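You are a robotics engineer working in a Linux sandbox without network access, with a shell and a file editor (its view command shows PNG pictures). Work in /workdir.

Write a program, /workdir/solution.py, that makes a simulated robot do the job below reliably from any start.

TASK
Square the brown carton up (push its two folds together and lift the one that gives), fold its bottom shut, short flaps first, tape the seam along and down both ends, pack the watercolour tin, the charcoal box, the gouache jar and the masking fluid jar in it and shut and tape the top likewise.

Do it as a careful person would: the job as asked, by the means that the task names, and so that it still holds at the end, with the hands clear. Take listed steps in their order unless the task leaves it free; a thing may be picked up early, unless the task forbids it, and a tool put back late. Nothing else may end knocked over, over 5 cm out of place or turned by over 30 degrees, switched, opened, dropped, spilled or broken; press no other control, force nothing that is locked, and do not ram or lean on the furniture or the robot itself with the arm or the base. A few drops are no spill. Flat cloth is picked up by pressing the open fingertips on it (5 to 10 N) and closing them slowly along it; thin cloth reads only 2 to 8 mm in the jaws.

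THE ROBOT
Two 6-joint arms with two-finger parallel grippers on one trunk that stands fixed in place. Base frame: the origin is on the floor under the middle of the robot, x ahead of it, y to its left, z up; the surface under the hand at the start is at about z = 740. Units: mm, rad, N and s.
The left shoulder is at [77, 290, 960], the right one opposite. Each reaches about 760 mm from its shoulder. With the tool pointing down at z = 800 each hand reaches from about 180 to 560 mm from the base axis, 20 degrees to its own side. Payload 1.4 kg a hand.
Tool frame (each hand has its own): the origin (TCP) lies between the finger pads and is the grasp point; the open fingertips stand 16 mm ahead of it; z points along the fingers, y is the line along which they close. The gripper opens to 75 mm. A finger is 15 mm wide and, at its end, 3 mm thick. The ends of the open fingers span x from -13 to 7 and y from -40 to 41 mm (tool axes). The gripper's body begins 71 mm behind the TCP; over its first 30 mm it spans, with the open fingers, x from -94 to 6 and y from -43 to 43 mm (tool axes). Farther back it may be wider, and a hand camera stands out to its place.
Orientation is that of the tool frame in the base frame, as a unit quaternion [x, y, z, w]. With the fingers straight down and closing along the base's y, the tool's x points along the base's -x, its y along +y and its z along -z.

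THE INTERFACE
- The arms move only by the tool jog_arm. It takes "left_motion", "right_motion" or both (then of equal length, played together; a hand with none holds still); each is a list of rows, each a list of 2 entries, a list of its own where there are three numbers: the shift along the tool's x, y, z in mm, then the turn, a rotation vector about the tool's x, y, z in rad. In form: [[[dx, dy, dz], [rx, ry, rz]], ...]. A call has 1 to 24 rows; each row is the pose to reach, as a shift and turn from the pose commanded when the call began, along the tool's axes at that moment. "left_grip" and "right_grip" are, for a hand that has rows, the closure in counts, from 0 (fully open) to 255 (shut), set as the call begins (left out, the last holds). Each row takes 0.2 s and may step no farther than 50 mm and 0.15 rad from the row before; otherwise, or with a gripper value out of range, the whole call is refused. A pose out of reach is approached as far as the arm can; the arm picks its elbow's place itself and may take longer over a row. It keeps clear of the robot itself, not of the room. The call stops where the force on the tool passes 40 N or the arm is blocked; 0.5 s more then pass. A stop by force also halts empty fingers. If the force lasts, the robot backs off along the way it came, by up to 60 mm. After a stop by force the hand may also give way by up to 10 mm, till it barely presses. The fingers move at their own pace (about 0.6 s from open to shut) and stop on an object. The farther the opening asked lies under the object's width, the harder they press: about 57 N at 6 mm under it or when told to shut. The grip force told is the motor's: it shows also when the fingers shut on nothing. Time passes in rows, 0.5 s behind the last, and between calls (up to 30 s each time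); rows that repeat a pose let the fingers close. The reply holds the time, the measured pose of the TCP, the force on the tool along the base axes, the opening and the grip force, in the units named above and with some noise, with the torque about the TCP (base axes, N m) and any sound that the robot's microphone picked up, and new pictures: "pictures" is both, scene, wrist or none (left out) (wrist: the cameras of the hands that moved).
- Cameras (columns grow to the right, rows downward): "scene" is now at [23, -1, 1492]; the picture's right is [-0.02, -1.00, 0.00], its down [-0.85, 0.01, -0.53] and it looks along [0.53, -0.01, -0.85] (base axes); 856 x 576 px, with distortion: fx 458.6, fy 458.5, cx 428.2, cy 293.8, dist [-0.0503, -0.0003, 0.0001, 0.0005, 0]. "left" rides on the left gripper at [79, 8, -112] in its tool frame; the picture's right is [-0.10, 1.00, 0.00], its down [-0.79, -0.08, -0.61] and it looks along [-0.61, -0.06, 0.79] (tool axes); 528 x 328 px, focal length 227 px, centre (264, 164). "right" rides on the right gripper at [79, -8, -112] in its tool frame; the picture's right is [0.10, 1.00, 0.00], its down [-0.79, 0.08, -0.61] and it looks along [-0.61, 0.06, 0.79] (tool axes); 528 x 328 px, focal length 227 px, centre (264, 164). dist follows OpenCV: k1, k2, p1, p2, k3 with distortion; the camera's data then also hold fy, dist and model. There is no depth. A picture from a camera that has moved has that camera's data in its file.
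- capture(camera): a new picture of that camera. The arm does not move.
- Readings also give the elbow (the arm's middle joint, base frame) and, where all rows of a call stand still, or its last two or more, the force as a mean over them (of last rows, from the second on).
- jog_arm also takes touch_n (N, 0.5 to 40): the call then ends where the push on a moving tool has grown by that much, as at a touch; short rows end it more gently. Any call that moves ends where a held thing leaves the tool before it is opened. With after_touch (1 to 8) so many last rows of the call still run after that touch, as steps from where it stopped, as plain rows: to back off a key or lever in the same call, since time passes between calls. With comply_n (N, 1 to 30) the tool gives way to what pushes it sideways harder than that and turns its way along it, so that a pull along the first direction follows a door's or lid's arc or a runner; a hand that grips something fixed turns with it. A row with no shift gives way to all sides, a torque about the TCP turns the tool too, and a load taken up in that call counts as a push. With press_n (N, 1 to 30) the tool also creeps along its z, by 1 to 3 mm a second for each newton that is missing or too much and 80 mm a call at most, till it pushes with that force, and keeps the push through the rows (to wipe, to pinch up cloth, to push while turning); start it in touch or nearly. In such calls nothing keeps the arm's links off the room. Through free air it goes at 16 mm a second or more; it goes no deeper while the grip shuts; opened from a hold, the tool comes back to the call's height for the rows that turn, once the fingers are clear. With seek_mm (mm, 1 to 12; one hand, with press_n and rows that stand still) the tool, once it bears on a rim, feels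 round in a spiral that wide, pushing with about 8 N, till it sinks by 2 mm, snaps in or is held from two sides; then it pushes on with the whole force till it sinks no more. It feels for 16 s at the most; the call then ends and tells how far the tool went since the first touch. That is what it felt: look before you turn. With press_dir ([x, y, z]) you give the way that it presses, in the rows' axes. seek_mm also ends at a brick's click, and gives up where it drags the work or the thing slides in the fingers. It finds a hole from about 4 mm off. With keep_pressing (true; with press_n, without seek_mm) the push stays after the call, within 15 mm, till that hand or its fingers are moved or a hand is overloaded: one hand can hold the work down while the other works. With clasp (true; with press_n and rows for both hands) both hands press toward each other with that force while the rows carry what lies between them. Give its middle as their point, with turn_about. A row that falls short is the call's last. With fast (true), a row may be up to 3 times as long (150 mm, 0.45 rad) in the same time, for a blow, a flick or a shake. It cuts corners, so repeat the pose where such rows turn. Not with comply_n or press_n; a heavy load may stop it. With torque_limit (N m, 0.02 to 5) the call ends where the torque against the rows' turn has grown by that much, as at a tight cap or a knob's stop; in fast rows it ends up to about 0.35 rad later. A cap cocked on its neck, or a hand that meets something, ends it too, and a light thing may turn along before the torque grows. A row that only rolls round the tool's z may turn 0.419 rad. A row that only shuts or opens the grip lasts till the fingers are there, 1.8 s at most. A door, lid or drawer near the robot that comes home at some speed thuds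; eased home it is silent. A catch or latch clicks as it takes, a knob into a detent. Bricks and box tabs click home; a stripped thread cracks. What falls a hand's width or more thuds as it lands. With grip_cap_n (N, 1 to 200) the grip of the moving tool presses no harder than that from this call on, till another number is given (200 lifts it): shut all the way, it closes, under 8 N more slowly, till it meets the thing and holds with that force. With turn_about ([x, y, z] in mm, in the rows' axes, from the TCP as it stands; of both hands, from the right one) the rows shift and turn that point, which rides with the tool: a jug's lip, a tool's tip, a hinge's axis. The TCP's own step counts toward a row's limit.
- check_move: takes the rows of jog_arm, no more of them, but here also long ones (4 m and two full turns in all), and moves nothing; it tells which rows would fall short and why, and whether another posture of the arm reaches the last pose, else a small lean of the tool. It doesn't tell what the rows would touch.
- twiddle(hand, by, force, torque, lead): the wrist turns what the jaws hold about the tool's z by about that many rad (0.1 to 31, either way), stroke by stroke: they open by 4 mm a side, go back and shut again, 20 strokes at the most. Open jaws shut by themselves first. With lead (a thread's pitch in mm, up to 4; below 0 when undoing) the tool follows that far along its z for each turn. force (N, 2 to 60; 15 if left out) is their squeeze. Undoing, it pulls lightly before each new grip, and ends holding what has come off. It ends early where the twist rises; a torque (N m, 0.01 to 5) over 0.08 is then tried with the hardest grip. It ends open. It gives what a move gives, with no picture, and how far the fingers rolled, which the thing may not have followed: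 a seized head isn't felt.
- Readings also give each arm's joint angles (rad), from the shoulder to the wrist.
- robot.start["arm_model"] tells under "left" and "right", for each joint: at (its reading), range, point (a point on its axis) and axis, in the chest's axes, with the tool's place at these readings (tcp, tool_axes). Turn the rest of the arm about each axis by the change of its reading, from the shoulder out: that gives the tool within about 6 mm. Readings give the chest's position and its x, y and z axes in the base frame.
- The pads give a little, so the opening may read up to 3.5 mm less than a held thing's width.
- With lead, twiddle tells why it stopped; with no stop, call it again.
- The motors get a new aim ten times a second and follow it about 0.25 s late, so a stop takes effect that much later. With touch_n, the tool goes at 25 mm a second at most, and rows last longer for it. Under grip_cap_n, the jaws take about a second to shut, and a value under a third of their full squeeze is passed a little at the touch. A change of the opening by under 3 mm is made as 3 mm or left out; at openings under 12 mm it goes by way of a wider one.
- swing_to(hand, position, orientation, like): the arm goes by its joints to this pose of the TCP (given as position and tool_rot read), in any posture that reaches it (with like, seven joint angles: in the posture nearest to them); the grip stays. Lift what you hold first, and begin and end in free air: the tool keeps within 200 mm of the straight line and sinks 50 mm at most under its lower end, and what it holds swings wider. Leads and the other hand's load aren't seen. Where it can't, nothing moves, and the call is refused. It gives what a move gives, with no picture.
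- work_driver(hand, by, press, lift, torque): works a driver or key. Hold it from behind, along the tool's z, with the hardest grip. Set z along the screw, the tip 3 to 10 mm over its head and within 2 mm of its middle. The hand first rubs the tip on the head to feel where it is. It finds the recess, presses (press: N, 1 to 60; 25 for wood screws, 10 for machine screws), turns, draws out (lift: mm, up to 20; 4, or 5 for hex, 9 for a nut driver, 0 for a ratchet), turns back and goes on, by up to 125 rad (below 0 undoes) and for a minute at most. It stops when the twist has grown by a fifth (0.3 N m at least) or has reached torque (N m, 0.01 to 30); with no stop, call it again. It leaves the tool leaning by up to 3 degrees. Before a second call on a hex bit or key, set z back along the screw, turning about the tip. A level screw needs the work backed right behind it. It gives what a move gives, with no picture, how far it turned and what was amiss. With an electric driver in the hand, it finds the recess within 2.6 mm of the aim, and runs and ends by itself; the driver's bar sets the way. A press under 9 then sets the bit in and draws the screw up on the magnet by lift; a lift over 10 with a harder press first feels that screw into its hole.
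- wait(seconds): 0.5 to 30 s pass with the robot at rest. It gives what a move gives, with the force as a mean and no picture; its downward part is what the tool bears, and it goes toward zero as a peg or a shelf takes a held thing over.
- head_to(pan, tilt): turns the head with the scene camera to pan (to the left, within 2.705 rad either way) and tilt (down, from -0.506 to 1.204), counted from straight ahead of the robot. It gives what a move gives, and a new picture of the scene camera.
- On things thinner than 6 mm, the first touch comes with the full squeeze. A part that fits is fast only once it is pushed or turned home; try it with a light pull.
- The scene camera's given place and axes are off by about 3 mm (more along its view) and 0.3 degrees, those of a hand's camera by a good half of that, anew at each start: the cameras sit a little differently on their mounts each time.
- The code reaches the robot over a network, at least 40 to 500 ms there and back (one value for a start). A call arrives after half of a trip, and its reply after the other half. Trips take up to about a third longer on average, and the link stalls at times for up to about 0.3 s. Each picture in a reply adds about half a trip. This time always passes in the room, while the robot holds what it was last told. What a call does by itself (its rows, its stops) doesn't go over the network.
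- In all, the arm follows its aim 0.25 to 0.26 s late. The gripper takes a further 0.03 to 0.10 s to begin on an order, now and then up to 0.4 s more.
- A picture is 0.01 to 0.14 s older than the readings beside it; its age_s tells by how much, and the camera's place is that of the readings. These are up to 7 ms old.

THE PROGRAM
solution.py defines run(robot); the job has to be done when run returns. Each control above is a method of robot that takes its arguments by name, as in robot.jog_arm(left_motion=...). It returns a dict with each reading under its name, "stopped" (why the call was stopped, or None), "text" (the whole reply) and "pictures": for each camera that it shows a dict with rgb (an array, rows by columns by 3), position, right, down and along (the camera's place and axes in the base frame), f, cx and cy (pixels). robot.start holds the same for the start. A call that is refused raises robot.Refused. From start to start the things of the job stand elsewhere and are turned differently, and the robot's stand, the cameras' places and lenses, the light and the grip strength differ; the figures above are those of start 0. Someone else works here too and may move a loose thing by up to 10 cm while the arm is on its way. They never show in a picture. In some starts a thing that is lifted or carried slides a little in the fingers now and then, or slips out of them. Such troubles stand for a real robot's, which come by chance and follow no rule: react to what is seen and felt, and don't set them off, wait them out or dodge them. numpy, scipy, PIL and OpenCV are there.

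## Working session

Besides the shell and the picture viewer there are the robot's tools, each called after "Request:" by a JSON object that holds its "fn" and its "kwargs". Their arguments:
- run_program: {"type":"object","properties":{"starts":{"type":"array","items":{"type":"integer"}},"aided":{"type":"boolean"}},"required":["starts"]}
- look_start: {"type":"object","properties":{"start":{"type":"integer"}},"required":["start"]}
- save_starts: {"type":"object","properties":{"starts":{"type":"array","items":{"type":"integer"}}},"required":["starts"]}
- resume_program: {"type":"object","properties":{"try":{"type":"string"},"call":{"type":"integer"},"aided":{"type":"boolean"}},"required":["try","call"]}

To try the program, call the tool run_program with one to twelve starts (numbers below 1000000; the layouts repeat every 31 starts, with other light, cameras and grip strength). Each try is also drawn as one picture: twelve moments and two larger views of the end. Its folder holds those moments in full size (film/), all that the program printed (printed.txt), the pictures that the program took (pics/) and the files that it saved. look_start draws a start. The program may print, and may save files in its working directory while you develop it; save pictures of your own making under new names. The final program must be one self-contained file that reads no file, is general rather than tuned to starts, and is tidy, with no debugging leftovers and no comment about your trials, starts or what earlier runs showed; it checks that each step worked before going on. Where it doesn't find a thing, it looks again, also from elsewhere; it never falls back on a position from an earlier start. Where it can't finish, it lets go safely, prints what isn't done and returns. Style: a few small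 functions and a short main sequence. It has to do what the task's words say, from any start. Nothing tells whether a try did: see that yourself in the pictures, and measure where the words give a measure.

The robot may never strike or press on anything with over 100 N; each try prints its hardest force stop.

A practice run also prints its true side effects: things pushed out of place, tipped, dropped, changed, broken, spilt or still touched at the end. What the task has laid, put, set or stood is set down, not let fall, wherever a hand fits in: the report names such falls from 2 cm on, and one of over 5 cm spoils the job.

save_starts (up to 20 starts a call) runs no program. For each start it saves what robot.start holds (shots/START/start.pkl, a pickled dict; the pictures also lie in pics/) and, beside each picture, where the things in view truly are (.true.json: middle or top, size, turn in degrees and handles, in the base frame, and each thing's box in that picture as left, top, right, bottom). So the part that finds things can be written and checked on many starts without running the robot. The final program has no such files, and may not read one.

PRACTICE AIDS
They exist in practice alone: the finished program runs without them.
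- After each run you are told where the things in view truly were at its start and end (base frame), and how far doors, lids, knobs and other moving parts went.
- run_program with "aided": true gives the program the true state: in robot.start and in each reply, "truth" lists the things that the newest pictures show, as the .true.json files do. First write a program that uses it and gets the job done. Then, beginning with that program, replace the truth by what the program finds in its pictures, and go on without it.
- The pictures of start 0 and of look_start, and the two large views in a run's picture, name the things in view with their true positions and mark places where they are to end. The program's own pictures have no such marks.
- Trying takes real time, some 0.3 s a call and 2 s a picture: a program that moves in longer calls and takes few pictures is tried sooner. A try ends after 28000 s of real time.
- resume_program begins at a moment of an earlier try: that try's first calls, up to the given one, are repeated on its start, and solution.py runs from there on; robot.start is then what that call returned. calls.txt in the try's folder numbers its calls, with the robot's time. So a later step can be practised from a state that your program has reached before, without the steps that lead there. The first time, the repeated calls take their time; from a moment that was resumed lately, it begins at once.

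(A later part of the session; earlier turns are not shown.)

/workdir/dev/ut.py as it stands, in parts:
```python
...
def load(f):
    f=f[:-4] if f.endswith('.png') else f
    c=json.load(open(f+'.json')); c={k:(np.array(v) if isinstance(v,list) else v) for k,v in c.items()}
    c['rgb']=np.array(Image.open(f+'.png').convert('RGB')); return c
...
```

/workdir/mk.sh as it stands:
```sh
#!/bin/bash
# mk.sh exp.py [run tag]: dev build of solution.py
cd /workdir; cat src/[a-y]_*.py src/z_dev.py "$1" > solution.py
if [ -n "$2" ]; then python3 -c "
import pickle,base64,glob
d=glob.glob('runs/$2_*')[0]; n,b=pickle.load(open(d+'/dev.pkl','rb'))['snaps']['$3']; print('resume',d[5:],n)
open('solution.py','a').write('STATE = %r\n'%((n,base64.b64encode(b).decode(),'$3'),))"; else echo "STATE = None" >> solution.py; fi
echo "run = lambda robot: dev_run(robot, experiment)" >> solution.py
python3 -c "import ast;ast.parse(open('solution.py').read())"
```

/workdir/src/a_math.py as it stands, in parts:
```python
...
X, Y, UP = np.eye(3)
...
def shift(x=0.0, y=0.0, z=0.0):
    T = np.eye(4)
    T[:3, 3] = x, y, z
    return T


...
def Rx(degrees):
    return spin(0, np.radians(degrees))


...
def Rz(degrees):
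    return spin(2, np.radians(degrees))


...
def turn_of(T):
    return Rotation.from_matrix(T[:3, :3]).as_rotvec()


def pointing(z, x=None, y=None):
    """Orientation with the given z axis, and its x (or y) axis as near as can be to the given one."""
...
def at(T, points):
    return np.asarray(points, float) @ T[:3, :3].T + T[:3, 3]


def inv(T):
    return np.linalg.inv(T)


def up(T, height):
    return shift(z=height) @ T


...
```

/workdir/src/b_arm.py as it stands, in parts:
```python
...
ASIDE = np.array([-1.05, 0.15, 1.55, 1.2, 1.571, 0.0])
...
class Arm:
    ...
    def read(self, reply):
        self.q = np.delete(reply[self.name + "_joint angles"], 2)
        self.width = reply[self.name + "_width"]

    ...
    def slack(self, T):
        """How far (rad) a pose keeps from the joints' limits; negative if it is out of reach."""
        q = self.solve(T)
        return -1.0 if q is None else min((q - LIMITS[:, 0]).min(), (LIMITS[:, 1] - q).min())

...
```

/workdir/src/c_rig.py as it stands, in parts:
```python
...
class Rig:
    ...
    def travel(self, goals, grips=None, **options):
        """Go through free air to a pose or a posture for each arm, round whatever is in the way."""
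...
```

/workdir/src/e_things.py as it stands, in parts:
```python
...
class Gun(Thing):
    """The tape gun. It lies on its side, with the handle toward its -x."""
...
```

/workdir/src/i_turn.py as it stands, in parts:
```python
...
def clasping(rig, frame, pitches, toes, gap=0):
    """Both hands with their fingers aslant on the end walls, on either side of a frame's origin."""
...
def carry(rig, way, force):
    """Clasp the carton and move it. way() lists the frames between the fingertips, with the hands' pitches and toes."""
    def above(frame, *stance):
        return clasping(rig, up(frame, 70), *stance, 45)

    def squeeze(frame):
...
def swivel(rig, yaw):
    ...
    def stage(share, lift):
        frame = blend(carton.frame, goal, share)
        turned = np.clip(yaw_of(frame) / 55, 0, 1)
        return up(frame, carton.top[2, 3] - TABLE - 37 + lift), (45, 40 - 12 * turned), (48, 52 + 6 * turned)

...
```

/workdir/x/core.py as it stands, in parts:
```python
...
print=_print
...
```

```bash
cd /workdir; cat src/j_flaps.py src/k_tape.py src/l_pack.py src/y_main.py src/z_dev.py
```

```text
# ---------------------------------------------------------------- the flaps

def arc(angle, radius, gap):
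    """How far inward and upward of its hinge a point lies that keeps a gap behind a folded flap."""
    return radius * sin(angle) - gap * cos(angle), radius * cos(angle) + gap * sin(angle)


def at_short_flaps(rig, inward, height, tilt):
    top = rig.carton.top
    return rig.both(lambda side: fingertip(top, (-5, side * (101 - inward), height - 6), lean(15, -side * tilt)))


def on_short_flaps(rig, angle, force):
    return rig.both(lambda side: force * rig.carton.frame[:3, :3] @ (0, -side * cos(angle), -sin(angle)))


def see_flaps(rig, shorts=None, longs=None):
    """Look how far the flaps are folded in, beginning with the angles that are expected."""
    spread = [10, 10, 5, 3, 0, 0, 0, 0]
    for first, angle in ((4, shorts), (6, longs)):
        if angle is not None:
            rig.carton.state[first:first + 2], spread[first:first + 2] = angle, (12, 12)
    rig.travel({arm: ASIDE for arm in rig.arms})
    return find(rig, "carton", spread).state[4:]


def open_short_flaps(rig):
    """Bend the short flaps outward, to make room for the hand."""
    approach(rig, "carton", lambda: [at_short_flaps(rig, 26, 110, 10)], 0)
    rig.move(at_short_flaps(rig, 24, 55, 10), settle=1)
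    for angle, force in ((0, 1), (-25, 3), (-55, 4), (-85, 4), (-112, 4)):
        rig.move(at_short_flaps(rig, *arc(angle, 55, -4), 10), on_short_flaps(rig, angle, -force), step=12, hold=0)
    spy(rig, "open", 0)
    rig.relax(at_short_flaps(rig, *arc(-60, 55, -4), 10), step=15, hold=0)
    rig.move(at_short_flaps(rig, -15, 105, 10))
    if see_flaps(rig, shorts=-58)[:2].max() > -40:
        raise Trouble("the short flaps don't stay bent out")


def fold_short_flaps(rig):
    """Fold both short flaps in, and so far down that they spring back to level."""
    start = min(rig.carton.state[4:6].min(), 0)
    outward, low = arc(start, 58, 24)
    approach(rig, "carton", lambda: [at_short_flaps(rig, outward - 22, low + 30, 35 - start / 3)], 0)
    rig.move(at_short_flaps(rig, outward, low, 35 - start / 3), settle=1)
    for angle in np.linspace(start, 140, 8):
        force = 3.5 * (angle > start)
        tilt = np.interp(angle, (-60, 0, 60, 140), (55, 35, 25, 18))
        rig.move(at_short_flaps(rig, *arc(angle, 56, np.interp(angle, (90, 140), (5, 0))), tilt),
                 on_short_flaps(rig, angle, force), step=12, hold=2 * (angle == 140))
    spy(rig, "shorts", 0)
    rig.relax(at_short_flaps(rig, 45, -10, 18), step=15, hold=0)
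    rig.move(at_short_flaps(rig, 45, 50, 25), hold=0)
    rig.move(at_short_flaps(rig, 25, 100, 35))
    if see_flaps(rig, shorts=88)[:2].min() < 60:
        raise Trouble("the short flaps don't stay folded")


def fold_long_flaps(rig):
    """Fold both long flaps down at once; they spring half way back."""
    def at_flaps(inward, height, along=0):
        return rig.both(lambda side: fingertip(rig.carton.top, (side * (inward - 71), side * along, height - 2),
                                               lean(20, -side * 54, x=side * Y)))

    approach(rig, "carton", lambda: [at_flaps(-24, 98, 20)], 0)
    rig.move(at_flaps(-22, 56), settle=1)
    extra = rig.both(lambda side: np.zeros(3))
    for angle, force in ((0, 1), (8, 4), (18, 5.5), (30, 6), (42, 6), (55, 6), (68, 6), (80, 6), (90, 6), (92, 6)):
        push = {arm: extra[arm] + force * rig.carton.frame[:3, :3] @ (arm.side * cos(angle), 0, -sin(angle))
                for arm in rig.arms}
        rig.move(at_flaps(*arc(angle, 56, 6), angle / 12), push, step=12)
        extra = {arm: extra[arm] + 0.15 * (arm.goal - arm.pose)[:3, 3] for arm in rig.arms}
    spy(rig, "longs", 0)
    rig.relax(at_flaps(42, 78, 18), step=12, hold=0)
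    rig.move(at_flaps(25, 90, 110))
    if see_flaps(rig, longs=49)[2:].min() < 35:
        raise Trouble("the long flaps don't stay folded")


# ---------------------------------------------------------------- taping

GUN_GRASP = shift(-48, -17.5, 25) @ Ry(-15) @ pointing(-UP, x=X)


def gun_parks(rig):
    """Places where the gun lies turned so that the right hand can take it for taping, clear of the carton."""
    places = []
    for x, y, yaw in itertools.product((450, 430, 410, 470), (-450, -470, -430, -490, -410), (70, 60, 80)):
        place = spot(x, y, yaw)
        balls = np.array(rig.gun.bulk)
        gaps = [box.distance(at(place, balls[:, :3])) - balls[:, 3] for box in rig.boxes(but=["tape gun"])[1:]]
        if np.min(gaps) > 15 and room(rig, rig.right, place @ GUN_GRASP, "tape gun") > 5:
            places.append((abs(x - 450) / 60 + abs(y + 455) / 40 + abs(yaw - 70) / 20, place))
    return sorted(places, key=lambda place: place[0])


def take_gun(rig):
    """Take the gun for taping; if it doesn't lie right for that, turn it first."""
    hand = rig.right
    if room(rig, hand, rig.gun.frame @ GUN_GRASP, "tape gun") < 0:
        origin = move_thing(rig, "tape gun", lambda: gun_parks(rig))
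        rig.gun_home = origin if abs(yaw_of(origin) - yaw_of(rig.gun_home)) < 30 else rig.gun_home
    approach(rig, "tape gun", lambda: [{hand: hover(rig.gun.frame @ GUN_GRASP)}], 75)
    pick(rig, hand, "tape gun", GUN_GRASP, GUN_GRASP)
    spy(rig, "gun", 0)


def hold_shut(rig):
    """Press both long flaps down with the left hand's open fingers, at the end of the seam that is taped last."""
    def astride(height):
        return {rig.left: fingertip(rig.carton.top, (0, 70, height), pointing(heading(-90, 45), x=-UP), (7, 0, 16))}

    approach(rig, "carton", lambda: [astride(95)], 75)
    rig.move(astride(70), settle=1)
    for height, force, width in ((45, 1, 75), (30, 5, 70), (15, 8, 60), (0, 12, 50)):
        rig.move(astride(height), {rig.left: -force * UP}, step=8, grips={rig.left: width})
    rig.carton.state[4:] = 90
    if not sight(rig, "carton", [rig.look()], (8, 8, 4, 2, 0, 0, 0, 0), reach=0):
        raise Trouble("the flaps aren't held shut")


def hold_aside(rig):
    """Shift the left hand from the seam to the far flap, out of the gun's way."""
    def on_flap(*point):
        return fingertip(rig.carton.top, point, pointing(heading(-150, 45), x=Y))

    rig.relax({rig.left: up(rig.left.goal, 25)})
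    rig.move({rig.left: [on_flap(60, 70, 40), on_flap(52, 20, 15)]}, settle=1, grips={rig.left: 0})
    rig.move({rig.left: on_flap(52, 20, 0)}, step=6, hold=0)
    rig.move({rig.left: rig.left.goal}, {rig.left: -12 * UP})


def lay_tape(rig):
    """Roll the gun up one end wall, along the seam and down the other wall, and part the tape."""
    hand, top = rig.right, rig.carton.top
    hand.point = at(inv(hand.grasp), Gun.ROLLER)

    def pose(y, z, tilt):
        return top @ shift(0, y, z) @ Rx(tilt) @ pointing(-X, x=-UP) @ shift(*-Gun.ROLLER) @ hand.grasp

    def roll(y, z, tilt, along=0, down=0, **options):
        rig.move({hand: pose(y, z, tilt)}, {hand: top[:3, :3] @ (0, along, -down)}, step=6, angle=0.05, **options)
        check_hold(hand, "tape gun")
        spy(rig, "roll", (y, z, tilt, *at(inv(top) @ hand.pose, hand.point)))
        return at(inv(top) @ hand.pose, hand.point)

    rig.travel({hand: pose(-175, 0, 10)})
    rig.move({hand: pose(-135, -45, 10)}, settle=1)
    roll(-114, -45, 10, 1)
    roll(-114, -45, 10, 5, hold=3)
    roll(-114, -16, 10, 4)
    for z in range(-8, 25, 4):
        if roll(-114, z, 10, 1.2)[1] > -109:
            break
    roll(-104, 13, 5)
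    roll(-101, 12, 5, 0, 4)
    roll(-15, 12, -10, 0.5, 4)
    hold_aside(rig)
    roll(50, 12, -30, 0.5, 4)
    roll(90, 12, -56, 0.5, 3)
    for y in range(94, 135, 4):
        if roll(y, 12, -56, 0.5, 1.5)[2] < 8:
            break
    roll(y, -1, -56)
    roll(114, -5, -56, -1)
    roll(114, -5, -56, -4, hold=2)
    roll(114, -48, -56, -4)
    roll(114, -8, -56, -3)
    roll(135, -20, -56)
    rig.move({hand: [pose(140, 50, -25), pose(-100, 80, 0)]})
    spy(rig, "parted", 0)


def tape_seam(rig):
    swivel(rig, 55)
    take_gun(rig)
    hold_shut(rig)
    lay_tape(rig)
    put(rig, rig.right, "tape gun", rig.gun.frame)
    rig.relax({rig.left: up(rig.left.goal, 60)})
    rig.right.point = TIP
    if see_flaps(rig, longs=90)[2:].min() < 80:
        raise Trouble("the tape doesn't hold the flaps")


def return_gun(rig):
    move_thing(rig, "tape gun", lambda: [(0, rig.gun_home)])


# ---------------------------------------------------------------- packing

# Each item's place across and along the carton, and where along it the fingers hold it.
SLOTS = {"watercolour tin": (29, 25, -33), "charcoal box": (-33, 25, -31),
         "gouache jar": (29, -68, 0), "masking fluid jar": (-29, -68, 0)}
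FLOOR, TILT = 8, 16


def packing_place(rig):
    """Where the carton's length points to the right shoulder, which lets the upright hand fit in."""
    x, y = max(410, rig.front + 105), -185
    return spot(x, y, np.degrees(np.arctan2(y + 300, x - 60)) - 90)


def upright_grasp(rig, name, frame):
    """How the right hand can take an item for packing if it lies at this frame: the room it has, and its pose."""
    item = rig.things[name]
    held = shift(SLOTS[name][2], 0, max(20, item.height - 14)) @ pointing(-UP, x=-X)
    poses = [Rz(azimuth) @ held for azimuth in range(0, 360, item.period or 30)]
    gaps = [room(rig, rig.right, frame @ T, name) for T in poses]
    best = int(np.argmax([min(gap, 15) + 5 * min(rig.right.slack(frame @ T), 0.5) for gap, T in zip(gaps, poses)]))
    return gaps[best], poses[best], held


def handover_places(rig, name):
    near = [entry for entry in free_places(rig, name, []) if np.hypot(*(entry[1][:2, 3] - (60, -300))) < 475]
    return list(itertools.islice((entry for entry in near[:500] if upright_grasp(rig, name, entry[1])[0] > 12), 60))


def pack(rig, name):
    """Bring an item within the right hand's reach, and set it down in its place in the carton."""
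    item, hand, (across, along, _) = rig.things[name], rig.right, SLOTS[name]

    def choose():
        if upright_grasp(rig, name, item.frame)[0] < 2:
            move_thing(rig, name, lambda: handover_places(rig, name))
        _, shut, held = upright_grasp(rig, name, item.frame)
        return {hand: hover(item.frame @ shut), rig.left: ASIDE}, shut, held

    def slot():
        lifted = shift(across, along, FLOOR + item.width / 2 * sin(TILT))
        return rig.carton.frame @ lifted @ Ry(-TILT * np.sign(across)) @ Rz(90) @ hand.grasp

    def mouth(height):
        return up(slot() @ shift(z=-100), height)

    pick(rig, hand, name, *approach(rig, name, choose, 75)[1:])
    approach(rig, "carton", lambda: [{hand: mouth(75)}])
    rig.move({hand: mouth(0)}, settle=1)
    check_hold(hand, name)
    spy(rig, "mouth", 0)
    rig.move({hand: slot()}, step=12, hold=2)
    spy(rig, "slot", 0)
    hand.held = None
    rig.grip({hand: item.width + 11})
    rig.move({hand: [mouth(0), mouth(75)]}, step=18)
    item.expect(rig.carton.frame @ shift(across, along) @ Rz(90))
    item.level = FLOOR
    rig.known.add(name)
    seen = sight(rig, name, [rig.look(hand), rig.look()], reach=0)
    rig.known.discard(name)
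    spy(rig, "packed", seen)


# ---------------------------------------------------------------- the job

def let_go(rig):
    """Set down what the hands hold, and take them out of the way."""
    for arm in rig.arms:
        arm.anchor()
        arm.point = TIP
        if arm.held and arm.width > arm.held.width - 7:
            rig.move({arm: up(arm.goal, TABLE + arm.grasp[2, 3] - arm.goal[2, 3])}, step=10)
        arm.held = None
    rig.grip(rig.both(lambda side: 75))
    rig.move({arm: hover(arm.goal, 50) for arm in rig.arms})
    rig.travel({arm: ASIDE for arm in rig.arms})


def attempt(rig, step, *arguments):
    """Do a step; after a trouble, let go, look at everything anew and try again."""
    for tries_left in (2, 1, 0):
        try:
            return step(rig, *arguments)
        except Trouble as trouble:
            print(f"{step.__name__}: {trouble}")
            let_go(rig)
            if not tries_left:
                raise
            view = rig.look()
            for name, thing in rig.things.items():
                if not thing.level:
                    sight(rig, name, [view], reach=250)


def get_ready(rig):
    calibrate(rig, survey(rig))


def steps(rig):
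    close = [(fold_short_flaps,), (fold_long_flaps,), (tape_seam,)]
    yield from [(get_ready,), (square_up,), (tip_over,), *close, (swivel, 0), (tip_over,), (tip_over,)]
    yield from [(open_short_flaps,), (lead_by_flap, packing_place(rig)), *((pack, name) for name in ITEMS)]
    yield from [(lead_by_flap, rig.work), *close, (return_gun,)]

# ======================================================================= DEV LAYER (not in the final program)
import pickle, os, base64, time, traceback
np.set_printoptions(precision=1, suppress=True, linewidth=220)
TRUTH = {}
DEV = dict(n=0, log=[], snaps={}, pics=0, arms=[], text=[])
_print = print


def print(*a, end='\n'):
    DEV['text'].append(' '.join(map(str, a)))
    if globals().get('DRY'): _print(*a)



class Spy:
    def __init__(s, robot):
        s.robot, s.start = robot, robot.start
        s.Refused = getattr(robot, 'Refused', RuntimeError)
        s.note(robot.start)

    def note(s, r):
        DEV['last'] = r
        for t in r.get('truth', []):
            TRUTH[t['name'].replace('brown carton ', '')] = t

    def __getattr__(s, name):
        def call(**kw):
            r = getattr(s.robot, name)(**kw)
            DEV['n'] += 1
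            s.note(r)
            small = {k: v for k, v in kw.items() if 'motion' not in k}
            DEV['log'].append((DEV['n'], name, small, {k: v for k, v in r.items() if k not in ('pictures', 'text')}))
            if name == 'jog_arm' and 'rig' in DEV:
                DEV['arms'].append((DEV['n'], [(a.name, a.want, a.sense, a.bias, a.push, bool(a.held), a.goal, a.offset, a.base) for a in DEV['rig'].arms if a.name + '_motion' in kw]))
            return r
        return call


def snap(rig, tag):
    robot, rig.robot = rig.robot, None
    DEV['snaps'][tag] = (DEV['n'], None if globals().get('DRY') else Pick((rig, TRUTH)))
    rig.robot = robot
    print('SNAP', tag, DEV['n'], 't=%.0f' % next((l[3]['clock'] for l in DEV['log'][::-1] if 'clock' in l[3]), 0))


def show(rig, tag=''):
    o = f"{tag} #{DEV['n']}"
    I = lambda v: ','.join('%d' % round(x) for x in v)
    r = next((l[3] for l in DEV['log'][::-1] if 'clock' in l[3]), None)
    for a in rig.arms:
        T, G = a.pose, a.goal
        o += f" | {a.name[0]} p {I(T[:3,3])} off {I(T[:3,3]-G[:3,3])} deg {I(np.degrees(turn_of(T@inv(G))))} F {I(r[a.name+'_contact_force']) if r else ''} w {a.width:.0f}"
    print(o)


def dev_run(robot, main):
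    spy = Spy(robot)
    if STATE:
        DEV['n'], blob = STATE[0], base64.b64decode(STATE[1])
        rig, old = Unpick(blob)
        TRUTH.update({**old, **TRUTH})
        rig.robot = spy
    else:
        rig = Rig(spy)
    DEV['rig'] = rig
    try:
        main(rig)
    except Exception as e:
        print('ERR', repr(e), [f'{f.name}:{f.lineno}' for f in traceback.extract_tb(e.__traceback__)[1:]])
    finally:
        rig.look()
        pickle.dump({k: v for k, v in DEV.items() if k not in ('last', 'rig')}, open('dev.pkl', 'wb'))
        open('log.txt', 'w').write('\n'.join(DEV['text']) + '\n')
        _print(DEV['text'][-1][:200], 'cpu %.0f' % time.process_time())
        robot.head_to(pan=2.5, tilt=-0.5)


class _P(pickle.Pickler):
    def persistent_id(s, o):
        return o.__name__ if isinstance(o, type) and globals().get(o.__name__) is o and o.__module__ == Rig.__module__ else None


class _U(pickle.Unpickler):
    def persistent_load(s, name):
        return globals()[name]


def Pick(o):
    import io
    f = io.BytesIO(); _P(f).dump(o); return f.getvalue()


def Unpick(b):
    import io
    return _U(io.BytesIO(b)).load()




def true_states():
    T, o = TRUTH, {}
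    if 'inside' in T:
        t = T['inside']; m = np.array([*t['top'][:2], 0.]) + 45 * heading(t['yaw'] + 90, 0) + 70 * heading(t['yaw'], 0)
        o['carton'] = [m[0], m[1], wrap(t['yaw'] + 90)]
    for k, n, d in (('tape gun', 'red tape gun', 0),) + tuple((n, n, 90) for n in ITEMS):
        if n in T: o[k] = [*T[n]['centre'][:2], T[n]['yaw'] + d]
    return o


def errors(rig, tag='', names=None):
    t = true_states()
    print(tag, 'ERRS', ' '.join('%s %s' % (k[:4], ','.join('%.0f' % v for v in [*(rig.things[k].state[:2] - t[k][:2]), wrap(rig.things[k].state[2] - t[k][2], rig.things[k].period or 1e-3)])) for k in t if not names or k in names))


def flaps(tag=''):
    T = TRUTH
    print(tag, '#%d' % DEV['n'], ' '.join(''.join(w[0] if w != 'bottom' else '_' for w in k.split()) + ':%d' % t['now'] for k, t in sorted(T.items()) if 'now' in t and abs(t['now']) > 3 and k not in ('back wall', 'right wall')), T.get('inside', {}).get('top'), T.get('inside', {}).get('yaw'), 'tilt', T.get('brown carton', {}).get('tilt'))


def spy(rig, tag, value):
    if globals().get('DRY'): return
    if tag == 'roll':
        heard, rig.heard = rig.heard, []
        return print('  roll #%d' % DEV['n'], ','.join('%d' % round(v) for v in value[:3]), '->', ','.join('%d' % round(v) for v in value[3:]), heard or '')
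    if tag in SPY:
        rig.look(rig.right) if tag in ('gun', 'mouth', 'slot') else rig.look()
        flaps(f'  {tag} {value}')
    show(rig, f'  {tag} {value}')
    if tag == 'parted': print('  heard', rig.heard)


SPY = 'gun', 'slot', 'open', 'shorts', 'longs', 'parted'


def carton_error(rig):
    c, t = rig.carton, TRUTH.get('inside')
    print('  carton', c.state, 'standing' * c.standing, 'sealed' * c.sealed)
    flaps('  true')


def job(rig, last=99, retry=True):
    first = int(STATE[2]) if STATE else 0
    for i, (step, *arguments) in enumerate(steps(rig)):
        if first <= i <= last:
            snap(rig, str(i))
            print('STEP', i, step.__name__, *[a for a in arguments if np.ndim(a) == 0])
            attempt(rig, step, *arguments) if retry else step(rig, *arguments)
            carton_error(rig)
    snap(rig, str(last + 1))
    print('DONE')
```

```bash
cd /workdir; cat x/core.py x/dry2.py x/lg.py; ls x runs | head -150
```

```text
# offline import of the program's parts
import glob,sys,pickle,json
for _f in sorted(glob.glob('/workdir/src/[a-z]_*.py')): exec(compile(open(_f).read(),_f,'exec'))
from PIL import Image,ImageDraw
print=_print
def loadpic(f):
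    f=f[:-4] if f.endswith('.png') else f
    c=json.load(open(f+'.json')); c['rgb']=np.array(Image.open(f+'.png').convert('RGB')); return c
def devlog(run): return pickle.load(open(glob.glob(f'/workdir/runs/{run}_*')[0]+'/dev.pkl','rb'))
def rundir(run): return glob.glob(f'/workdir/runs/{run}_*')[0]
def sheet(ims,cols,out='/workdir/x/a.png',scale=1):
    ims=[cv2.resize(i,None,fx=scale,fy=scale,interpolation=cv2.INTER_AREA) if scale!=1 else i for i in ims]
    ims=[np.dstack([i]*3) if i.ndim==2 else i for i in ims]
    h,w=max(i.shape[0] for i in ims),max(i.shape[1] for i in ims); S=np.zeros((h*-(-len(ims)//cols),w*cols,3),np.uint8)
    for k,i in enumerate(ims): S[k//cols*h:k//cols*h+i.shape[0],k%cols*w:k%cols*w+i.shape[1]]=i
    Image.fromarray(S).save(out)
SURVEY=(0,1,2,3,4,5,7,8,10,12,14,19)
def truths(log):
    T={}
    for l in log:
        for t in l[3].get('truth',[]): T[t['name'].replace('brown carton ','')]=t
    return T
def true_states(T):
    o={}
    t=T['inside']; m=np.array([*t['top'][:2],0.])+45*heading(t['yaw']+90,0)+70*heading(t['yaw'],0); o['carton']=[m[0],m[1],t['yaw']+90]
    for k,n,d in (('gun','red tape gun',0),('watercolour tin',)*2+(90,),('charcoal box',)*2+(90,),('gouache jar',)*2+(0,),('masking fluid jar',)*2+(0,),('leaflet','carton leaflet',90)):
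        if n in T: o[k]=[*T[n]['centre'][:2],T[n]['yaw']+d]
    return o
def draw(rgb,view,camera,parts,colour=None,k=1):
    places=outline(view,camera,parts)
    for p in view.project(points_at(parts,places),camera): cv2.circle(rgb,tuple(np.int32((p+.5)*k)),1,(0,255,0),-1)
def arms_at(reading):
    arms=Arm('left'),Arm('right')
    for a in arms: a.read(reading)
    return arms
def pictures(d):
    log=pickle.load(open(d+'/dev.pkl','rb'))['log']; out=[]; last=None
    F=[f for f in sorted(glob.glob(d+'/pics/*.png'),key=lambda f:int(os.path.basename(f).split('_')[0])) if not os.path.basename(f).startswith('000')]
    for n,name,kw,r in log:
        if 'left_width' in r: last=r
        if name in ('capture','head_to'):
            f=F.pop(0); assert f.endswith(kw.get('camera','scene')+'.png'),(f,kw); out.append((n,kw.get('camera','scene'),f,last,r))
    return out,log
def survey_pics(s,run='063'):
    P,log=pictures(f'/workdir/runs/{run}_start{s}')
    return [(c,loadpic(f),last) for n,c,f,last,r in P],truths(log)
def fake(n):
    st=pickle.load(open(f'/workdir/shots/{n}/start.pkl','rb')); tr=pickle.load(open('/workdir/x/lay.pkl','rb'))[n]
    class Ro: start=st
    rig=Rig(Ro()); fx,ly=tr['edges']; rig.front=50*round(fx/50); rig.left_edge=50*round(ly/50)
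    if n in (6,15,17,20,27): rig.front,rig.left_edge={6:(250,250),15:(200,150),17:(250,200),20:(250,150),27:(350,350)}[n]
    tr.setdefault('gun',[rig.front+220,rig.left_edge-790,10]); tr['tape gun']=tr['gun']
    for k,t in rig.things.items(): t.state[:3]=tr[k]; rig.known.add(k)
    l=tr.get('leaflet',[rig.front+480,tr['carton'][1],0]); sheet_=spot(*l)@shift(-96)
    rig.fixed+=[Box(sheet_@Ry(29.5),(-4,200),(-215,215),(-10,310)),Box(np.eye(4),(rig.front,1200),(-1500,tr['gun'][1]-165),(0,930))]
    for a in rig.arms: a.q=ASIDE.copy(); a.anchor()
    rig.back=at(sheet_,patch([0],(-210,210),0))[:,0].min(); rig.gun_home=rig.things['tape gun'].frame
    rig.work=spot(max(405,rig.front+70),np.clip(rig.gun_home[1,3]+420,-95,-40))
    return rig
# kinematic dry run of the whole job on true layouts, with collision warnings: dry2.py n [n...]
import core,sys,time
from core import *
core.DRY=True; P=core._print
def go(n):
    rig=fake(n); st=rig.robot.start; clock=[0]; warn={}; now=['']
    class R:
        start=st
        def __getattr__(s,k):
            def f(**kw):
                clock[0]+=0.2*max([len(v) for k,v in kw.items() if 'motion' in k]+[0])+.7
                for a in rig.arms:
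                    if a.name+'_grip' in kw:
                        a.width=75*(1-kw[a.name+'_grip']/255); fr=sys._getframe(); names=[]
                        while fr: names.append(fr.f_code.co_name); fr=fr.f_back
                        if 'pick' in names: a.width=min((t for k,t in rig.things.items() if k!='carton'),key=lambda t:np.hypot(*(t.state[:2]-a.goal[:2,3]))).width-1
                        elif 'lead_by_flap' in names and a.width<1: a.width=3
                    a.q=a.want
                return dict(stopped=None)
            return f
    rig.robot=R(); rig.look=lambda arm=None:None
    def sight(rig,name,*a,**k): rig.known.add(name); return True
    core.sight=sight; core.feel_table=lambda rig,poses: rig.move(poses); core.print=lambda *a,**k:None
    old=core.Arm.aim
    def aim(a,T):
        r=old(a,T); fr=sys._getframe(); names=[]
        while fr: names.append(fr.f_code.co_name); fr=fr.f_back
        where=next(k for k in names if k not in ('aim','move','relax','grip','follow','<dictcomp>','<listcomp>','roll'))
        def note(k,v,lim):
            if v<lim: warn[now[0],where,a.name[0],k]=min(warn.get((now[0],where,a.name[0],k),99),round(float(v),2 if k=='slack' else None))
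        note('slack',a.slack(T),0.03)
        if where!='travel':
            c,rad=a.balls(a.want); c,rad=c[3:],rad[3:]
            for k,b in zip(('trunk','pole','leaflet','kit'),rig.fixed[1:]): note(k,(b.distance(c)-rad).min(),5)
            for k in rig.known-{'carton'}:
                if where not in('pick','put') and not rig.things[k].level: note(k[:5],min((b.distance(c)-rad).min() for b in rig.things[k].boxes()),0)
        return r
    core.Arm.aim=aim; t0=time.time()
    try:
        for i,(step,*args) in enumerate(steps(rig)):
            now[0]=i
            if i: step(rig,*args)
    except Trouble as e: warn['FAIL',now[0]]=str(e),[f.name for f in traceback.extract_tb(e.__traceback__)[1:]]
    core.Arm.aim=old
    P(n,'t=%d cpu %d'%(clock[0],time.time()-t0),'; '.join(' '.join(map(str,k))+' '+str(v) for k,v in warn.items()),flush=True)
for n in sys.argv[1:]: go(int(n))
# lg.py RUN_startN from to : calls with readings
import sys,pickle,numpy as np
L=pickle.load(open(f'/workdir/runs/{sys.argv[1]}/dev.pkl','rb'))['log']
a,b=int(sys.argv[2]),int(sys.argv[3]); I=lambda v:','.join('%d'%round(x) for x in v)
for n,name,kw,r in L:
    if a<=n<=b:
        o=f'{n} {name} {kw or ""}'
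        if 'clock' in r: o+=f" t{r['clock']:.0f}"+''.join(f" | {h[0]} {I(r[h+'_position'])} F {I(r[h+'_contact_force'])} w{r[h+'_width']:.1f} g{r[h+'_grip_force']:.0f}" for h in ('left','right') if h+'_position' in r and (len(sys.argv)<5 or h[0] in sys.argv[4]))
        print(o,r.get('heard') or '',r.get('stopped') or '')
runs:
002_start1
004_start13
005_start13
006_start19
007_start19
008_start19
009_start19
010_start1
011_start1
012_start1
013_start1
014_start1
015_start1
016_start1
017_start1
018_start1
019_start1
020_start1
021_start1
022_start1
023_start1
024_start1
025_start1
026_start1
027_start1
028_start1
029_start1
030_start1
031_start1
032_start1
033_start1
034_start1
035_start1
036_start1
037_start1
038_start1
039_start1
040_start1
041_start1
042_start1
043_start1
044_start1
045_start1
046_start1
047_start1
048_start1
049_start1
050_start1
051_start1
052_start1
053_start1
054_start1
055_start1
056_start1
057_start1
058_start1
059_start1
060_start1
061_start1
062_start1
063_start0
063_start1
063_start10
063_start12
063_start14
063_start19
063_start2
063_start3
063_start4
063_start5
063_start7
063_start8
064_start0
064_start20
064_start22
064_start26
064_start5
064_start8

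x:
a.png
cal.pkl
core.py
dry.py
dry2.py
lay.pkl
lay.py
lg.py
t1.py
t2.py
t3.py
t4.py
v1.py
v2.py
v3.py
x1.py
x2.py
```

```bash
cd /workdir/x; time python3 dry2.py 1 5 8 & cd /workdir/x; python3 dry2.py 0 22 26; wait; python3 - <<'E'
import pickle,numpy as np
np.set_printoptions(precision=0,suppress=True,linewidth=200)
L=pickle.load(open('/workdir/x/lay.pkl','rb'))
for n in sorted(L): print(n,{k[:4]:[round(x) for x in v] for k,v in L[n].items() if k in('edges','carton','gun','leaflet')})
E
```

```text
0 t=214 cpu 7 1 square_up r tape  0; 2 carry r slack -0.06; 5 carry l trunk -25; FAIL 5 ("the right hand can't reach [ 535. -194.  948.]", ['tape_seam', 'swivel', 'carry', 'move', 'aim', 'aim'])
22 t=86 cpu 9 FAIL 1 ("the left hand can't reach [593.  60. 791.]", ['square_up', 'place_flat', 'clear', 'attempt', 'move_thing', 'put', 'travel'])
1 t=916 cpu 18 2 carry r slack 0.02; 5 carry l trunk -25; 5 lay_tape r pole -74; 6 carry l trunk -24; 18 carry r tape  -19; 18 carry l trunk -31; 18 lay_tape r pole -74; 18 lay_tape r trunk -19
5 t=220 cpu 8 2 carry r slack -0.06; 5 carry l trunk -25; FAIL 5 ("the right hand can't reach [ 535. -194.  948.]", ['tape_seam', 'swivel', 'carry', 'move', 'aim', 'aim'])
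8 t=135 cpu 5 2 carry r slack -0.02; FAIL 2 ("the right hand can't reach [ 469. -259.  932.]", ['tip_over', 'carry', 'move', 'aim', 'aim'])
26 t=915 cpu 18 5 carry l trunk -25; 5 pick r kit 3; 5 lay_tape r pole -68; 5 put r kit 3; 6 carry l trunk -24; 18 carry l trunk -31; 18 pick r kit 3; 18 lay_tape r pole -68; 18 lay_tape r trunk -19; 18 put r kit 3
0 {'cart': [454, -136, -84], 'gun': [466, -516, 10], 'edge': [242, 248]}
1 {'cart': [394, -123, -7], 'gun': [504, -489, 9], 'leaf': [750, -93, -9], 'edge': [248, 306]}
2 {'cart': [394, -246, 10], 'gun': [490, -571, 4], 'leaf': [669, -222, 2], 'edge': [198, 200]}
3 {'cart': [340, -308, 4], 'gun': [447, -619, 10], 'leaf': [686, -213, -6], 'edge': [204, 150]}
4 {'cart': [482, -300, 0], 'gun': [516, -616, 10], 'leaf': [816, -300, 0], 'edge': [292, 152]}
5 {'cart': [395, -332, 10], 'gun': [445, -637, 3], 'leaf': [712, -334, -5], 'edge': [192, 148]}
6 {'cart': [455, -228, 1], 'gun': [561, -521, 2], 'leaf': [707, -201, 3], 'edge': [248, 68]}
7 {'cart': [379, -306, -8], 'gun': [460, -658, 21], 'leaf': [812, -292, 3], 'edge': [246, 152]}
8 {'cart': [511, -244, -62], 'gun': [535, -634, 8], 'leaf': [864, -353, 4], 'edge': [352, 152]}
9 {'cart': [502, -184, -22], 'gun': [475, -470, 10], 'edge': [298, 308]}
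10 {'cart': [415, -183, 16], 'gun': [492, -508, 10], 'leaf': [714, -178, -1], 'edge': [242, 304]}
11 {'cart': [473, -159, -2], 'gun': [553, -535, 26], 'edge': [342, 264]}
12 {'cart': [410, -242, -2], 'gun': [433, -561, 19], 'leaf': [754, -155, 3], 'edge': [194, 204]}
13 {'cart': [382, -250, 0], 'gun': [416, -566, 10], 'leaf': [716, -250, 0], 'edge': [198, 200]}
14 {'cart': [433, -244, -10], 'gun': [612, -511, -3], 'leaf': [801, -158, -5], 'edge': [296, 256]}
15 {'cart': [424, -284, 12], 'gun': [461, -617, -3], 'leaf': [727, -287, -16], 'edge': [196, 64]}
16 {'cart': [518, -250, 18], 'edge': [348, 206]}
17 {'cart': [360, -245, -8], 'gun': [483, -509, 15], 'edge': [242, 220]}
18 {'cart': [492, -278, -19], 'edge': [342, 202]}
19 {'cart': [484, -169, 4], 'gun': [408, -454, 0], 'leaf': [738, -195, 10], 'edge': [192, 296]}
20 {'cart': [432, -300, 0], 'edge': [312, 112]}
21 {'cart': [505, -184, -4], 'gun': [486, -451, 28], 'edge': [254, 312]}
22 {'cart': [505, -328, -9], 'edge': [348, 154]}
23 {'cart': [496, -226, -19], 'edge': [350, 256]}
24 {'cart': [455, -217, 15], 'edge': [302, 254]}
25 {'cart': [415, -230, 15], 'leaf': [696, -210, -4], 'edge': [248, 254]}
26 {'cart': [484, -152, -31], 'gun': [444, -459, 1], 'edge': [244, 308]}
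27 {'cart': [500, -97, -9], 'edge': [434, 352]}
28 {'cart': [332, -114, -23], 'leaf': [698, -127, -6], 'edge': [200, 300]}
29 {'cart': [465, -194, 35], 'edge': [302, 256]}
30 {'cart': [533, -272, -16], 'edge': [344, 200]}
real	0m32.383s
user	0m31.415s
sys	0m0.450s
```

```bash
cd /workdir; python3 - <<'E'
import re
p='src/i_turn.py'; s=open(p).read()
s=s.replace("""    def above(frame, *stance):
        return clasping(rig, up(frame, 70), *stance, 45)
""","""    def above(frame, pitches, toes):
        return clasping(rig, up(frame, 60), np.minimum(pitches, 60), np.add(toes, 10), 40)
""")
s=s.replace("""(45, 40 - 12 * turned), (48, 52 + 6 * turned)""","""(45 + 15 * turned, 40 - 12 * turned), (50 + 8 * turned,) * 2""")
open(p,'w').write(s)
p='x/dry2.py'; s=open(p).read()
s=s.replace("""            if v<lim: warn[now[0],where,a.name[0],k]=min(warn.get((now[0],where,a.name[0],k),99),round(float(v),2 if k=='slack' else None))""",
"""            key=now[0],where,a.name[0],k
            if v<lim and v<warn.get(key,(99,))[0]: warn[key]=(round(float(v),2 if k=='slack' else None),[int(x) for x in T[:3,3]])""")
open(p,'w').write(s)
E
cd x; python3 dry2.py 1 5 8 & cd /workdir/x; python3 dry2.py 0 26; wait
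```

```text
1 t=915 cpu 18 5 carry l trunk (-3, [285, 9, 881]); 5 lay_tape r pole (-74, [183, 91, 1027]); 18 carry r tape  (-13, [518, -156, 810]); 18 carry l trunk (-3, [273, 16, 875]); 18 lay_tape r pole (-74, [183, 91, 959]); 18 lay_tape r trunk (-19, [200, 79, 931])
0 t=910 cpu 19 1 square_up r tape  (0, [405, -359, 761]); 5 carry l trunk (-3, [285, -16, 881]); 5 lay_tape r pole (-74, [183, 65, 1027]); 18 carry r tape  (-15, [518, -182, 810]); 18 carry l trunk (-3, [273, -9, 875]); 18 lay_tape r pole (-74, [183, 65, 959]); 18 lay_tape r trunk (-19, [200, 53, 931])
5 t=869 cpu 15 5 carry l trunk (-3, [285, -16, 881]); 5 lay_tape r pole (-74, [183, 65, 1027]); 14 travel r slack (0.02, [349, -193, 1009]); 18 carry r tape  (-15, [518, -182, 810]); 18 carry l trunk (-3, [273, -9, 875]); 18 lay_tape r pole (-74, [183, 65, 959]); 18 lay_tape r trunk (-19, [200, 53, 931])
26 t=915 cpu 18 5 carry l trunk (-3, [285, 38, 881]); 5 pick r kit (3, [469, -463, 789]); 5 lay_tape r pole (-68, [183, 120, 1027]); 5 put r kit (3, [469, -463, 785]); 18 carry l trunk (-3, [273, 45, 875]); 18 pick r kit (3, [469, -463, 789]); 18 lay_tape r pole (-68, [183, 120, 959]); 18 lay_tape r trunk (-19, [200, 108, 931]); 18 put r kit (3, [469, -463, 785])
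8 t=474 cpu 8 5 lay_tape r pole (-58, [198, 65, 1027]); FAIL 10 ("the right hand can't reach [ 435. -116.  965.]", ['lead_by_flap', 'move', 'aim', 'aim'])
```

```bash
cd /workdir; ls runs/064_start5 runs/064_start5/film runs/060_start1; cat dev/e33.py | head -70
```

```text
runs/060_start1:
calls.txt
film
film.png
log.pkl
pics
printed.txt
solution.py
states.pkl

runs/064_start5:
calls.txt
dev.pkl
film
film.png
pics
printed.txt
solution.py

runs/064_start5/film:
00_0s.png
01_11s.png
02_29s.png
03_48s.png
04_67s.png
05_80s.png
06_103s.png
07_111s.png
08_128s.png
09_144s.png
10_152s.png
11_164s.png

def main(g):
    K=g.mem['K']; T=Tape(g,K); P,st,push=T.P,T.st,T.push
    def now(): return at(inv(K)@g.pose('right')@inv(T.H),ROL)
    def go(y,z,th,fy,fz,**kw):
        push(fy,fz); g.move(right=P(y,z,th),step=5,turn=.05,**kw); print((y,z),now().round(),(K[:3,:3].T@g.r['right_contact_force']).round(),g.r.get('heard'))
    for y,th in ((50,-30),(75,-45),(90,-56)): go(y,12,th,.5,-3)
    y=90
    while now()[2]>8 and y<135: y+=4; go(y,12,-56,.5,-1.5)
    go(y,-1,-56,0,0); go(112,-3,-56,-1,0); go(112,-3,-56,-4,0,hold=3)
    for z in (-10,-20,-30,-45,-60,-75): go(112,z,-56,-4,0)
    go(135,-75,-56,0,0); g.move(right=[P(140,50,-25),P(-100,80,0)],step=25,pictures='scene')
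```

View /workdir/runs/060_start1/film.png

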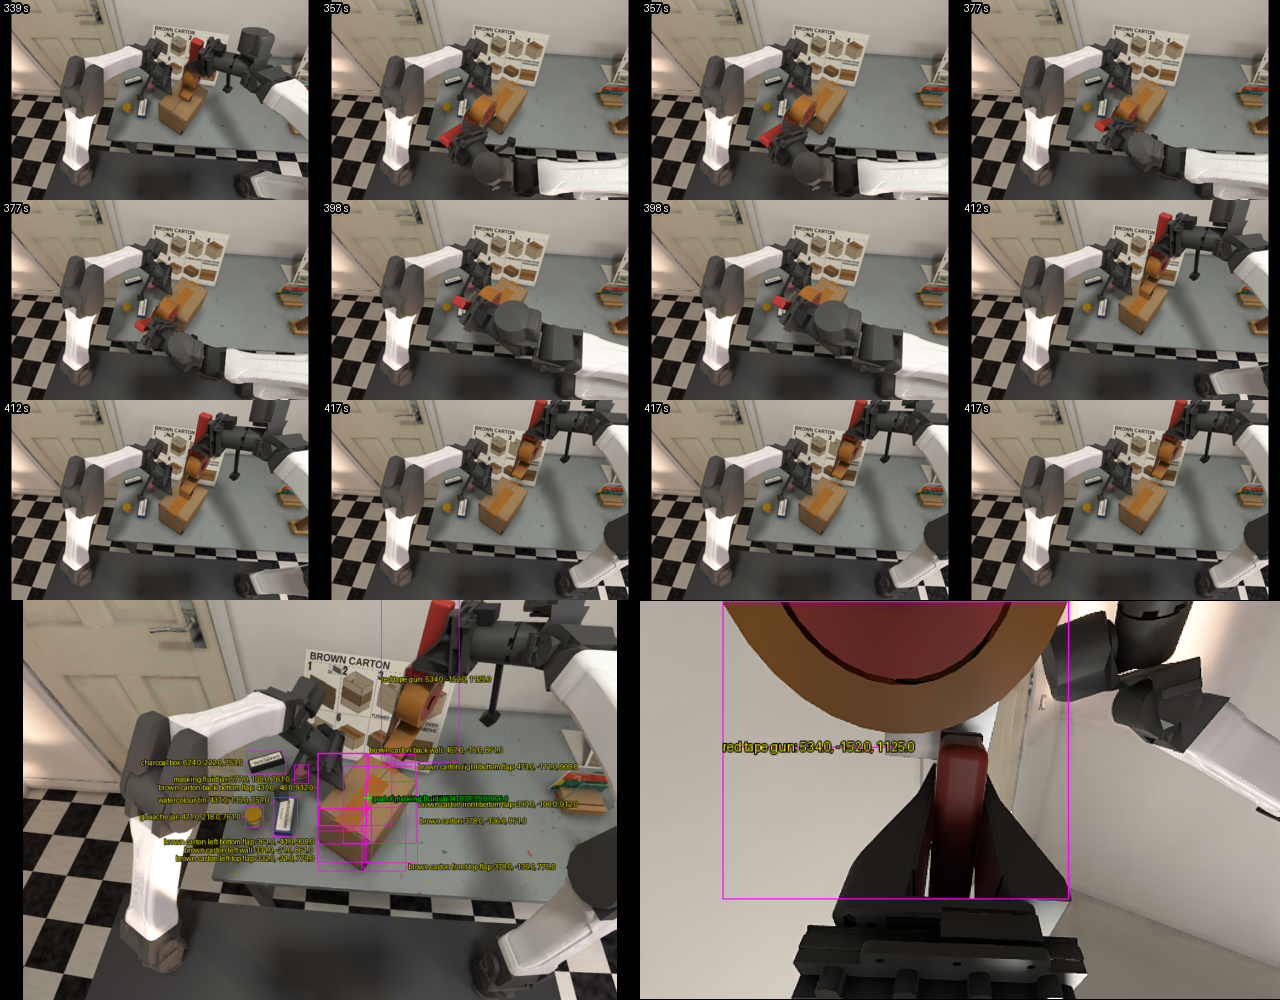

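```bash
cd /workdir; cat > x/x3.py <<'E'
def experiment(rig):
    rig.travel({arm: ASIDE for arm in rig.arms})
    hand = rig.right
    def pose(top, y, z, tilt):
        return top @ shift(0, y, z) @ Rx(tilt) @ pointing(-X, x=-UP) @ shift(*-Gun.ROLLER) @ GUN_GRASP
    rig.travel({hand: pose(shift(420, -70, 914) @ Rz(55), 0, 12, -15)})
    def check(arm, T):
        D = inv(arm.command) @ T
        r = rig.robot.check_move(**{arm.name + '_motion': [[D[:3, 3].tolist(), turn_of(D).tolist()]]})
        return r['text'].replace('\n', ' ')[:170]
    for h in (914, 846):
        for x, y, yaw in ((405, -40, 55), (405, -95, 55), (420, -95, 55), (435, -95, 55), (450, -95, 55), (405, -95, 45), (420, -95, 45), (405, -95, 35), (405, -130, 55), (420, -130, 45)):
            top = shift(x, y, h) @ Rz(yaw)
            for p in ((114, -48, -56), (135, -20, -56)):
                T = pose(top, *p)
                print(h, x, y, yaw, p, at(T, (-44, 0, -166)).round(), '%.2f' % hand.slack(T), check(hand, T))
    print('DONE')
E
./mk.sh x/x3.py
```

```text
(no output)
```

Request:
{"fn": "run_program", "kwargs": {"starts": [1], "aided": true}}

```text
start 1: the program ran to its end; ended at 28 s after 45 calls; force stops 0; side effects: none; picture: runs/065_start1/film.png
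truly, at the start (base frame, mm): brown carton middle [402.0, -53.0, 742.0], turned -97.0 degrees; watercolour tin middle [436.0, 133.0, 751.0], turned 90.0 degrees; brown carton inside top [358.0, -48.0, 813.0], turned -97.0 degrees; charcoal box middle [624.0, 222.0, 753.0], turned 26.0 degrees; gouache jar middle [421.0, 218.0, 761.0], turned 131.0 degrees; masking fluid jar middle [577.0, 105.0, 761.0], turned -72.0 degrees; brown carton back bottom flap middle [300.0, -182.0, 751.0], turned to 0.0 degrees (shut 90.0, open 0.0); brown carton front bottom flap middle [317.0, -43.0, 742.0], turned to 0.0 degrees (shut 90.0, open 0.0); brown carton left bottom flap middle [324.0, -14.0, 748.0], turned to 0.0 degrees (shut 90.0, open 0.0); brown carton back wall middle [386.0, -192.0, 751.0], turned to 178.0 degrees (shut 90.0, open 0.0); brown carton left wall middle [406.0, -23.0, 748.0], turned to 2.0 degrees (shut 90.0, open 0.0); brown carton left top flap middle [488.0, -33.0, 748.0], turned to 0.0 degrees (shut 90.0, open 0.0); brown carton back top flap middle [472.0, -202.0, 751.0], turned to 0.0 degrees (shut 90.0, open 0.0); brown carton front top flap middle [488.0, -63.0, 742.0], turned to 0.0 degrees (shut 90.0, open 0.0)
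truly, at the end (base frame, mm): brown carton middle [402.0, -53.0, 742.0], turned -97.0 degrees; watercolour tin middle [436.0, 133.0, 751.0], turned 90.0 degrees; brown carton inside top [358.0, -48.0, 813.0], turned -97.0 degrees; charcoal box middle [624.0, 222.0, 753.0], turned 26.0 degrees; gouache jar middle [421.0, 218.0, 761.0], turned 131.0 degrees; masking fluid jar middle [577.0, 105.0, 761.0], turned -72.0 degrees; brown carton left wall middle [406.0, -23.0, 748.0], turned to 2.0 degrees (shut 90.0, open 0.0); brown carton left top flap middle [488.0, -33.0, 748.0], turned to 0.0 degrees (shut 90.0, open 0.0); brown carton left bottom flap middle [324.0, -14.0, 748.0], turned to 0.0 degrees (shut 90.0, open 0.0); brown carton front top flap middle [488.0, -63.0, 742.0], turned to 0.0 degrees (shut 90.0, open 0.0); brown carton front bottom flap middle [317.0, -43.0, 742.0], turned to 0.0 degrees (shut 90.0, open 0.0); brown carton back wall middle [386.0, -192.0, 751.0], turned to 178.0 degrees (shut 90.0, open 0.0); brown carton back top flap middle [472.0, -202.0, 751.0], turned to 0.0 degrees (shut 90.0, open 0.0); brown carton back bottom flap middle [300.0, -182.0, 751.0], turned to 0.0 degrees (shut 90.0, open 0.0); carton leaflet middle [750.0, -93.0, 873.0], turned -99.0 degrees
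truly, parts that move: brown carton back bottom flap turns from 90 (shut) to 0 (open) degrees: 0 at the start, 0 to 0 on the way, 0 at the end; brown carton front bottom flap turns from 90 (shut) to 0 (open) degrees: 0 at the start, 0 to 0 on the way, 0 at the end; brown carton left bottom flap turns from 90 (shut) to 0 (open) degrees: 0 at the start, 0 to 0 on the way, 0 at the end; brown carton back wall turns from 90 (shut) to 0 (open) degrees: 178 at the start, 178 to 178 on the way, 178 at the end; brown carton left wall turns from 90 (shut) to 0 (open) degrees: 2 at the start, 2 to 2 on the way, 2 at the end; brown carton left top flap turns from 90 (shut) to 0 (open) degrees: 0 at the start, 0 to 0 on the way, 0 at the end; brown carton back top flap turns from 90 (shut) to 0 (open) degrees: 0 at the start, 0 to 0 on the way, 0 at the end; brown carton front top flap turns from 90 (shut) to 0 (open) degrees: 0 at the start, 0 to 0 on the way, 0 at the end
DONE cpu 1
```

```bash
cd /workdir; cat runs/065*/log.txt
```

```text
914 405 -40 55 (114, -48, -56) [  57.   27. 1047.] 0.71 every row is in reach
914 405 -40 55 (135, -20, -56) [  40.   39. 1075.] 0.66 every row is in reach
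914 405 -95 55 (114, -48, -56) [  57.  -28. 1047.] 0.50 every row is in reach
914 405 -95 55 (135, -20, -56) [  40.  -16. 1075.] 0.61 every row is in reach
914 420 -95 55 (114, -48, -56) [  72.  -28. 1047.] 0.49 every row is in reach
914 420 -95 55 (135, -20, -56) [  55.  -16. 1075.] 0.60 every row is in reach
914 435 -95 55 (114, -48, -56) [  87.  -28. 1047.] 0.50 every row is in reach
914 435 -95 55 (135, -20, -56) [  70.  -16. 1075.] 0.60 every row is in reach
914 450 -95 55 (114, -48, -56) [ 102.  -28. 1047.] 0.50 every row is in reach
914 450 -95 55 (135, -20, -56) [  85.  -16. 1075.] 0.60 every row is in reach
914 405 -95 45 (114, -48, -56) [  74.   31. 1047.] 0.59 every row is in reach
914 405 -95 45 (135, -20, -56) [  59.   46. 1075.] 0.54 every row is in reach
914 420 -95 45 (114, -48, -56) [  89.   31. 1047.] 0.63 every row is in reach
914 420 -95 45 (135, -20, -56) [  74.   46. 1075.] 0.59 every row is in reach
914 405 -95 35 (114, -48, -56) [ 101.   87. 1047.] 0.48 every row is in reach
914 405 -95 35 (135, -20, -56) [  89.  104. 1075.] 0.45 every row is in reach
914 405 -130 55 (114, -48, -56) [  57.  -63. 1047.] 0.37 every row is in reach
914 405 -130 55 (135, -20, -56) [  40.  -51. 1075.] 0.49 every row is in reach
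914 420 -130 45 (114, -48, -56) [  89.   -4. 1047.] 0.60 every row is in reach
914 420 -130 45 (135, -20, -56) [  74.   11. 1075.] 0.59 every row is in reach
846 405 -40 55 (114, -48, -56) [ 57.  27. 979.] 0.52 every row is in reach
846 405 -40 55 (135, -20, -56) [  40.   39. 1007.] 0.66 every row is in reach
846 405 -95 55 (114, -48, -56) [ 57. -28. 979.] 0.39 every row is in reach
846 405 -95 55 (135, -20, -56) [  40.  -16. 1007.] 0.48 every row is in reach
846 420 -95 55 (114, -48, -56) [ 72. -28. 979.] 0.39 every row is in reach
846 420 -95 55 (135, -20, -56) [  55.  -16. 1007.] 0.47 every row is in reach
846 435 -95 55 (114, -48, -56) [ 87. -28. 979.] 0.40 every row is in reach
846 435 -95 55 (135, -20, -56) [  70.  -16. 1007.] 0.47 every row is in reach
846 450 -95 55 (114, -48, -56) [102. -28. 979.] 0.39 every row is in reach
846 450 -95 55 (135, -20, -56) [  85.  -16. 1007.] 0.47 every row is in reach
846 405 -95 45 (114, -48, -56) [ 74.  31. 979.] 0.58 every row is in reach
846 405 -95 45 (135, -20, -56) [  59.   46. 1007.] 0.54 every row is in reach
846 420 -95 45 (114, -48, -56) [ 89.  31. 979.] 0.56 every row is in reach
846 420 -95 45 (135, -20, -56) [  74.   46. 1007.] 0.59 every row is in reach
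846 405 -95 35 (114, -48, -56) [101.  87. 979.] 0.48 every row is in reach
846 405 -95 35 (135, -20, -56) [  89.  104. 1007.] 0.45 every row is in reach
846 405 -130 55 (114, -48, -56) [ 57. -63. 979.] 0.25 every row is in reach
846 405 -130 55 (135, -20, -56) [  40.  -51. 1007.] 0.34 every row is in reach
846 420 -130 45 (114, -48, -56) [ 89.  -4. 979.] 0.50 every row is in reach
846 420 -130 45 (135, -20, -56) [  74.   11. 1007.] 0.59 every row is in reach
DONE
```

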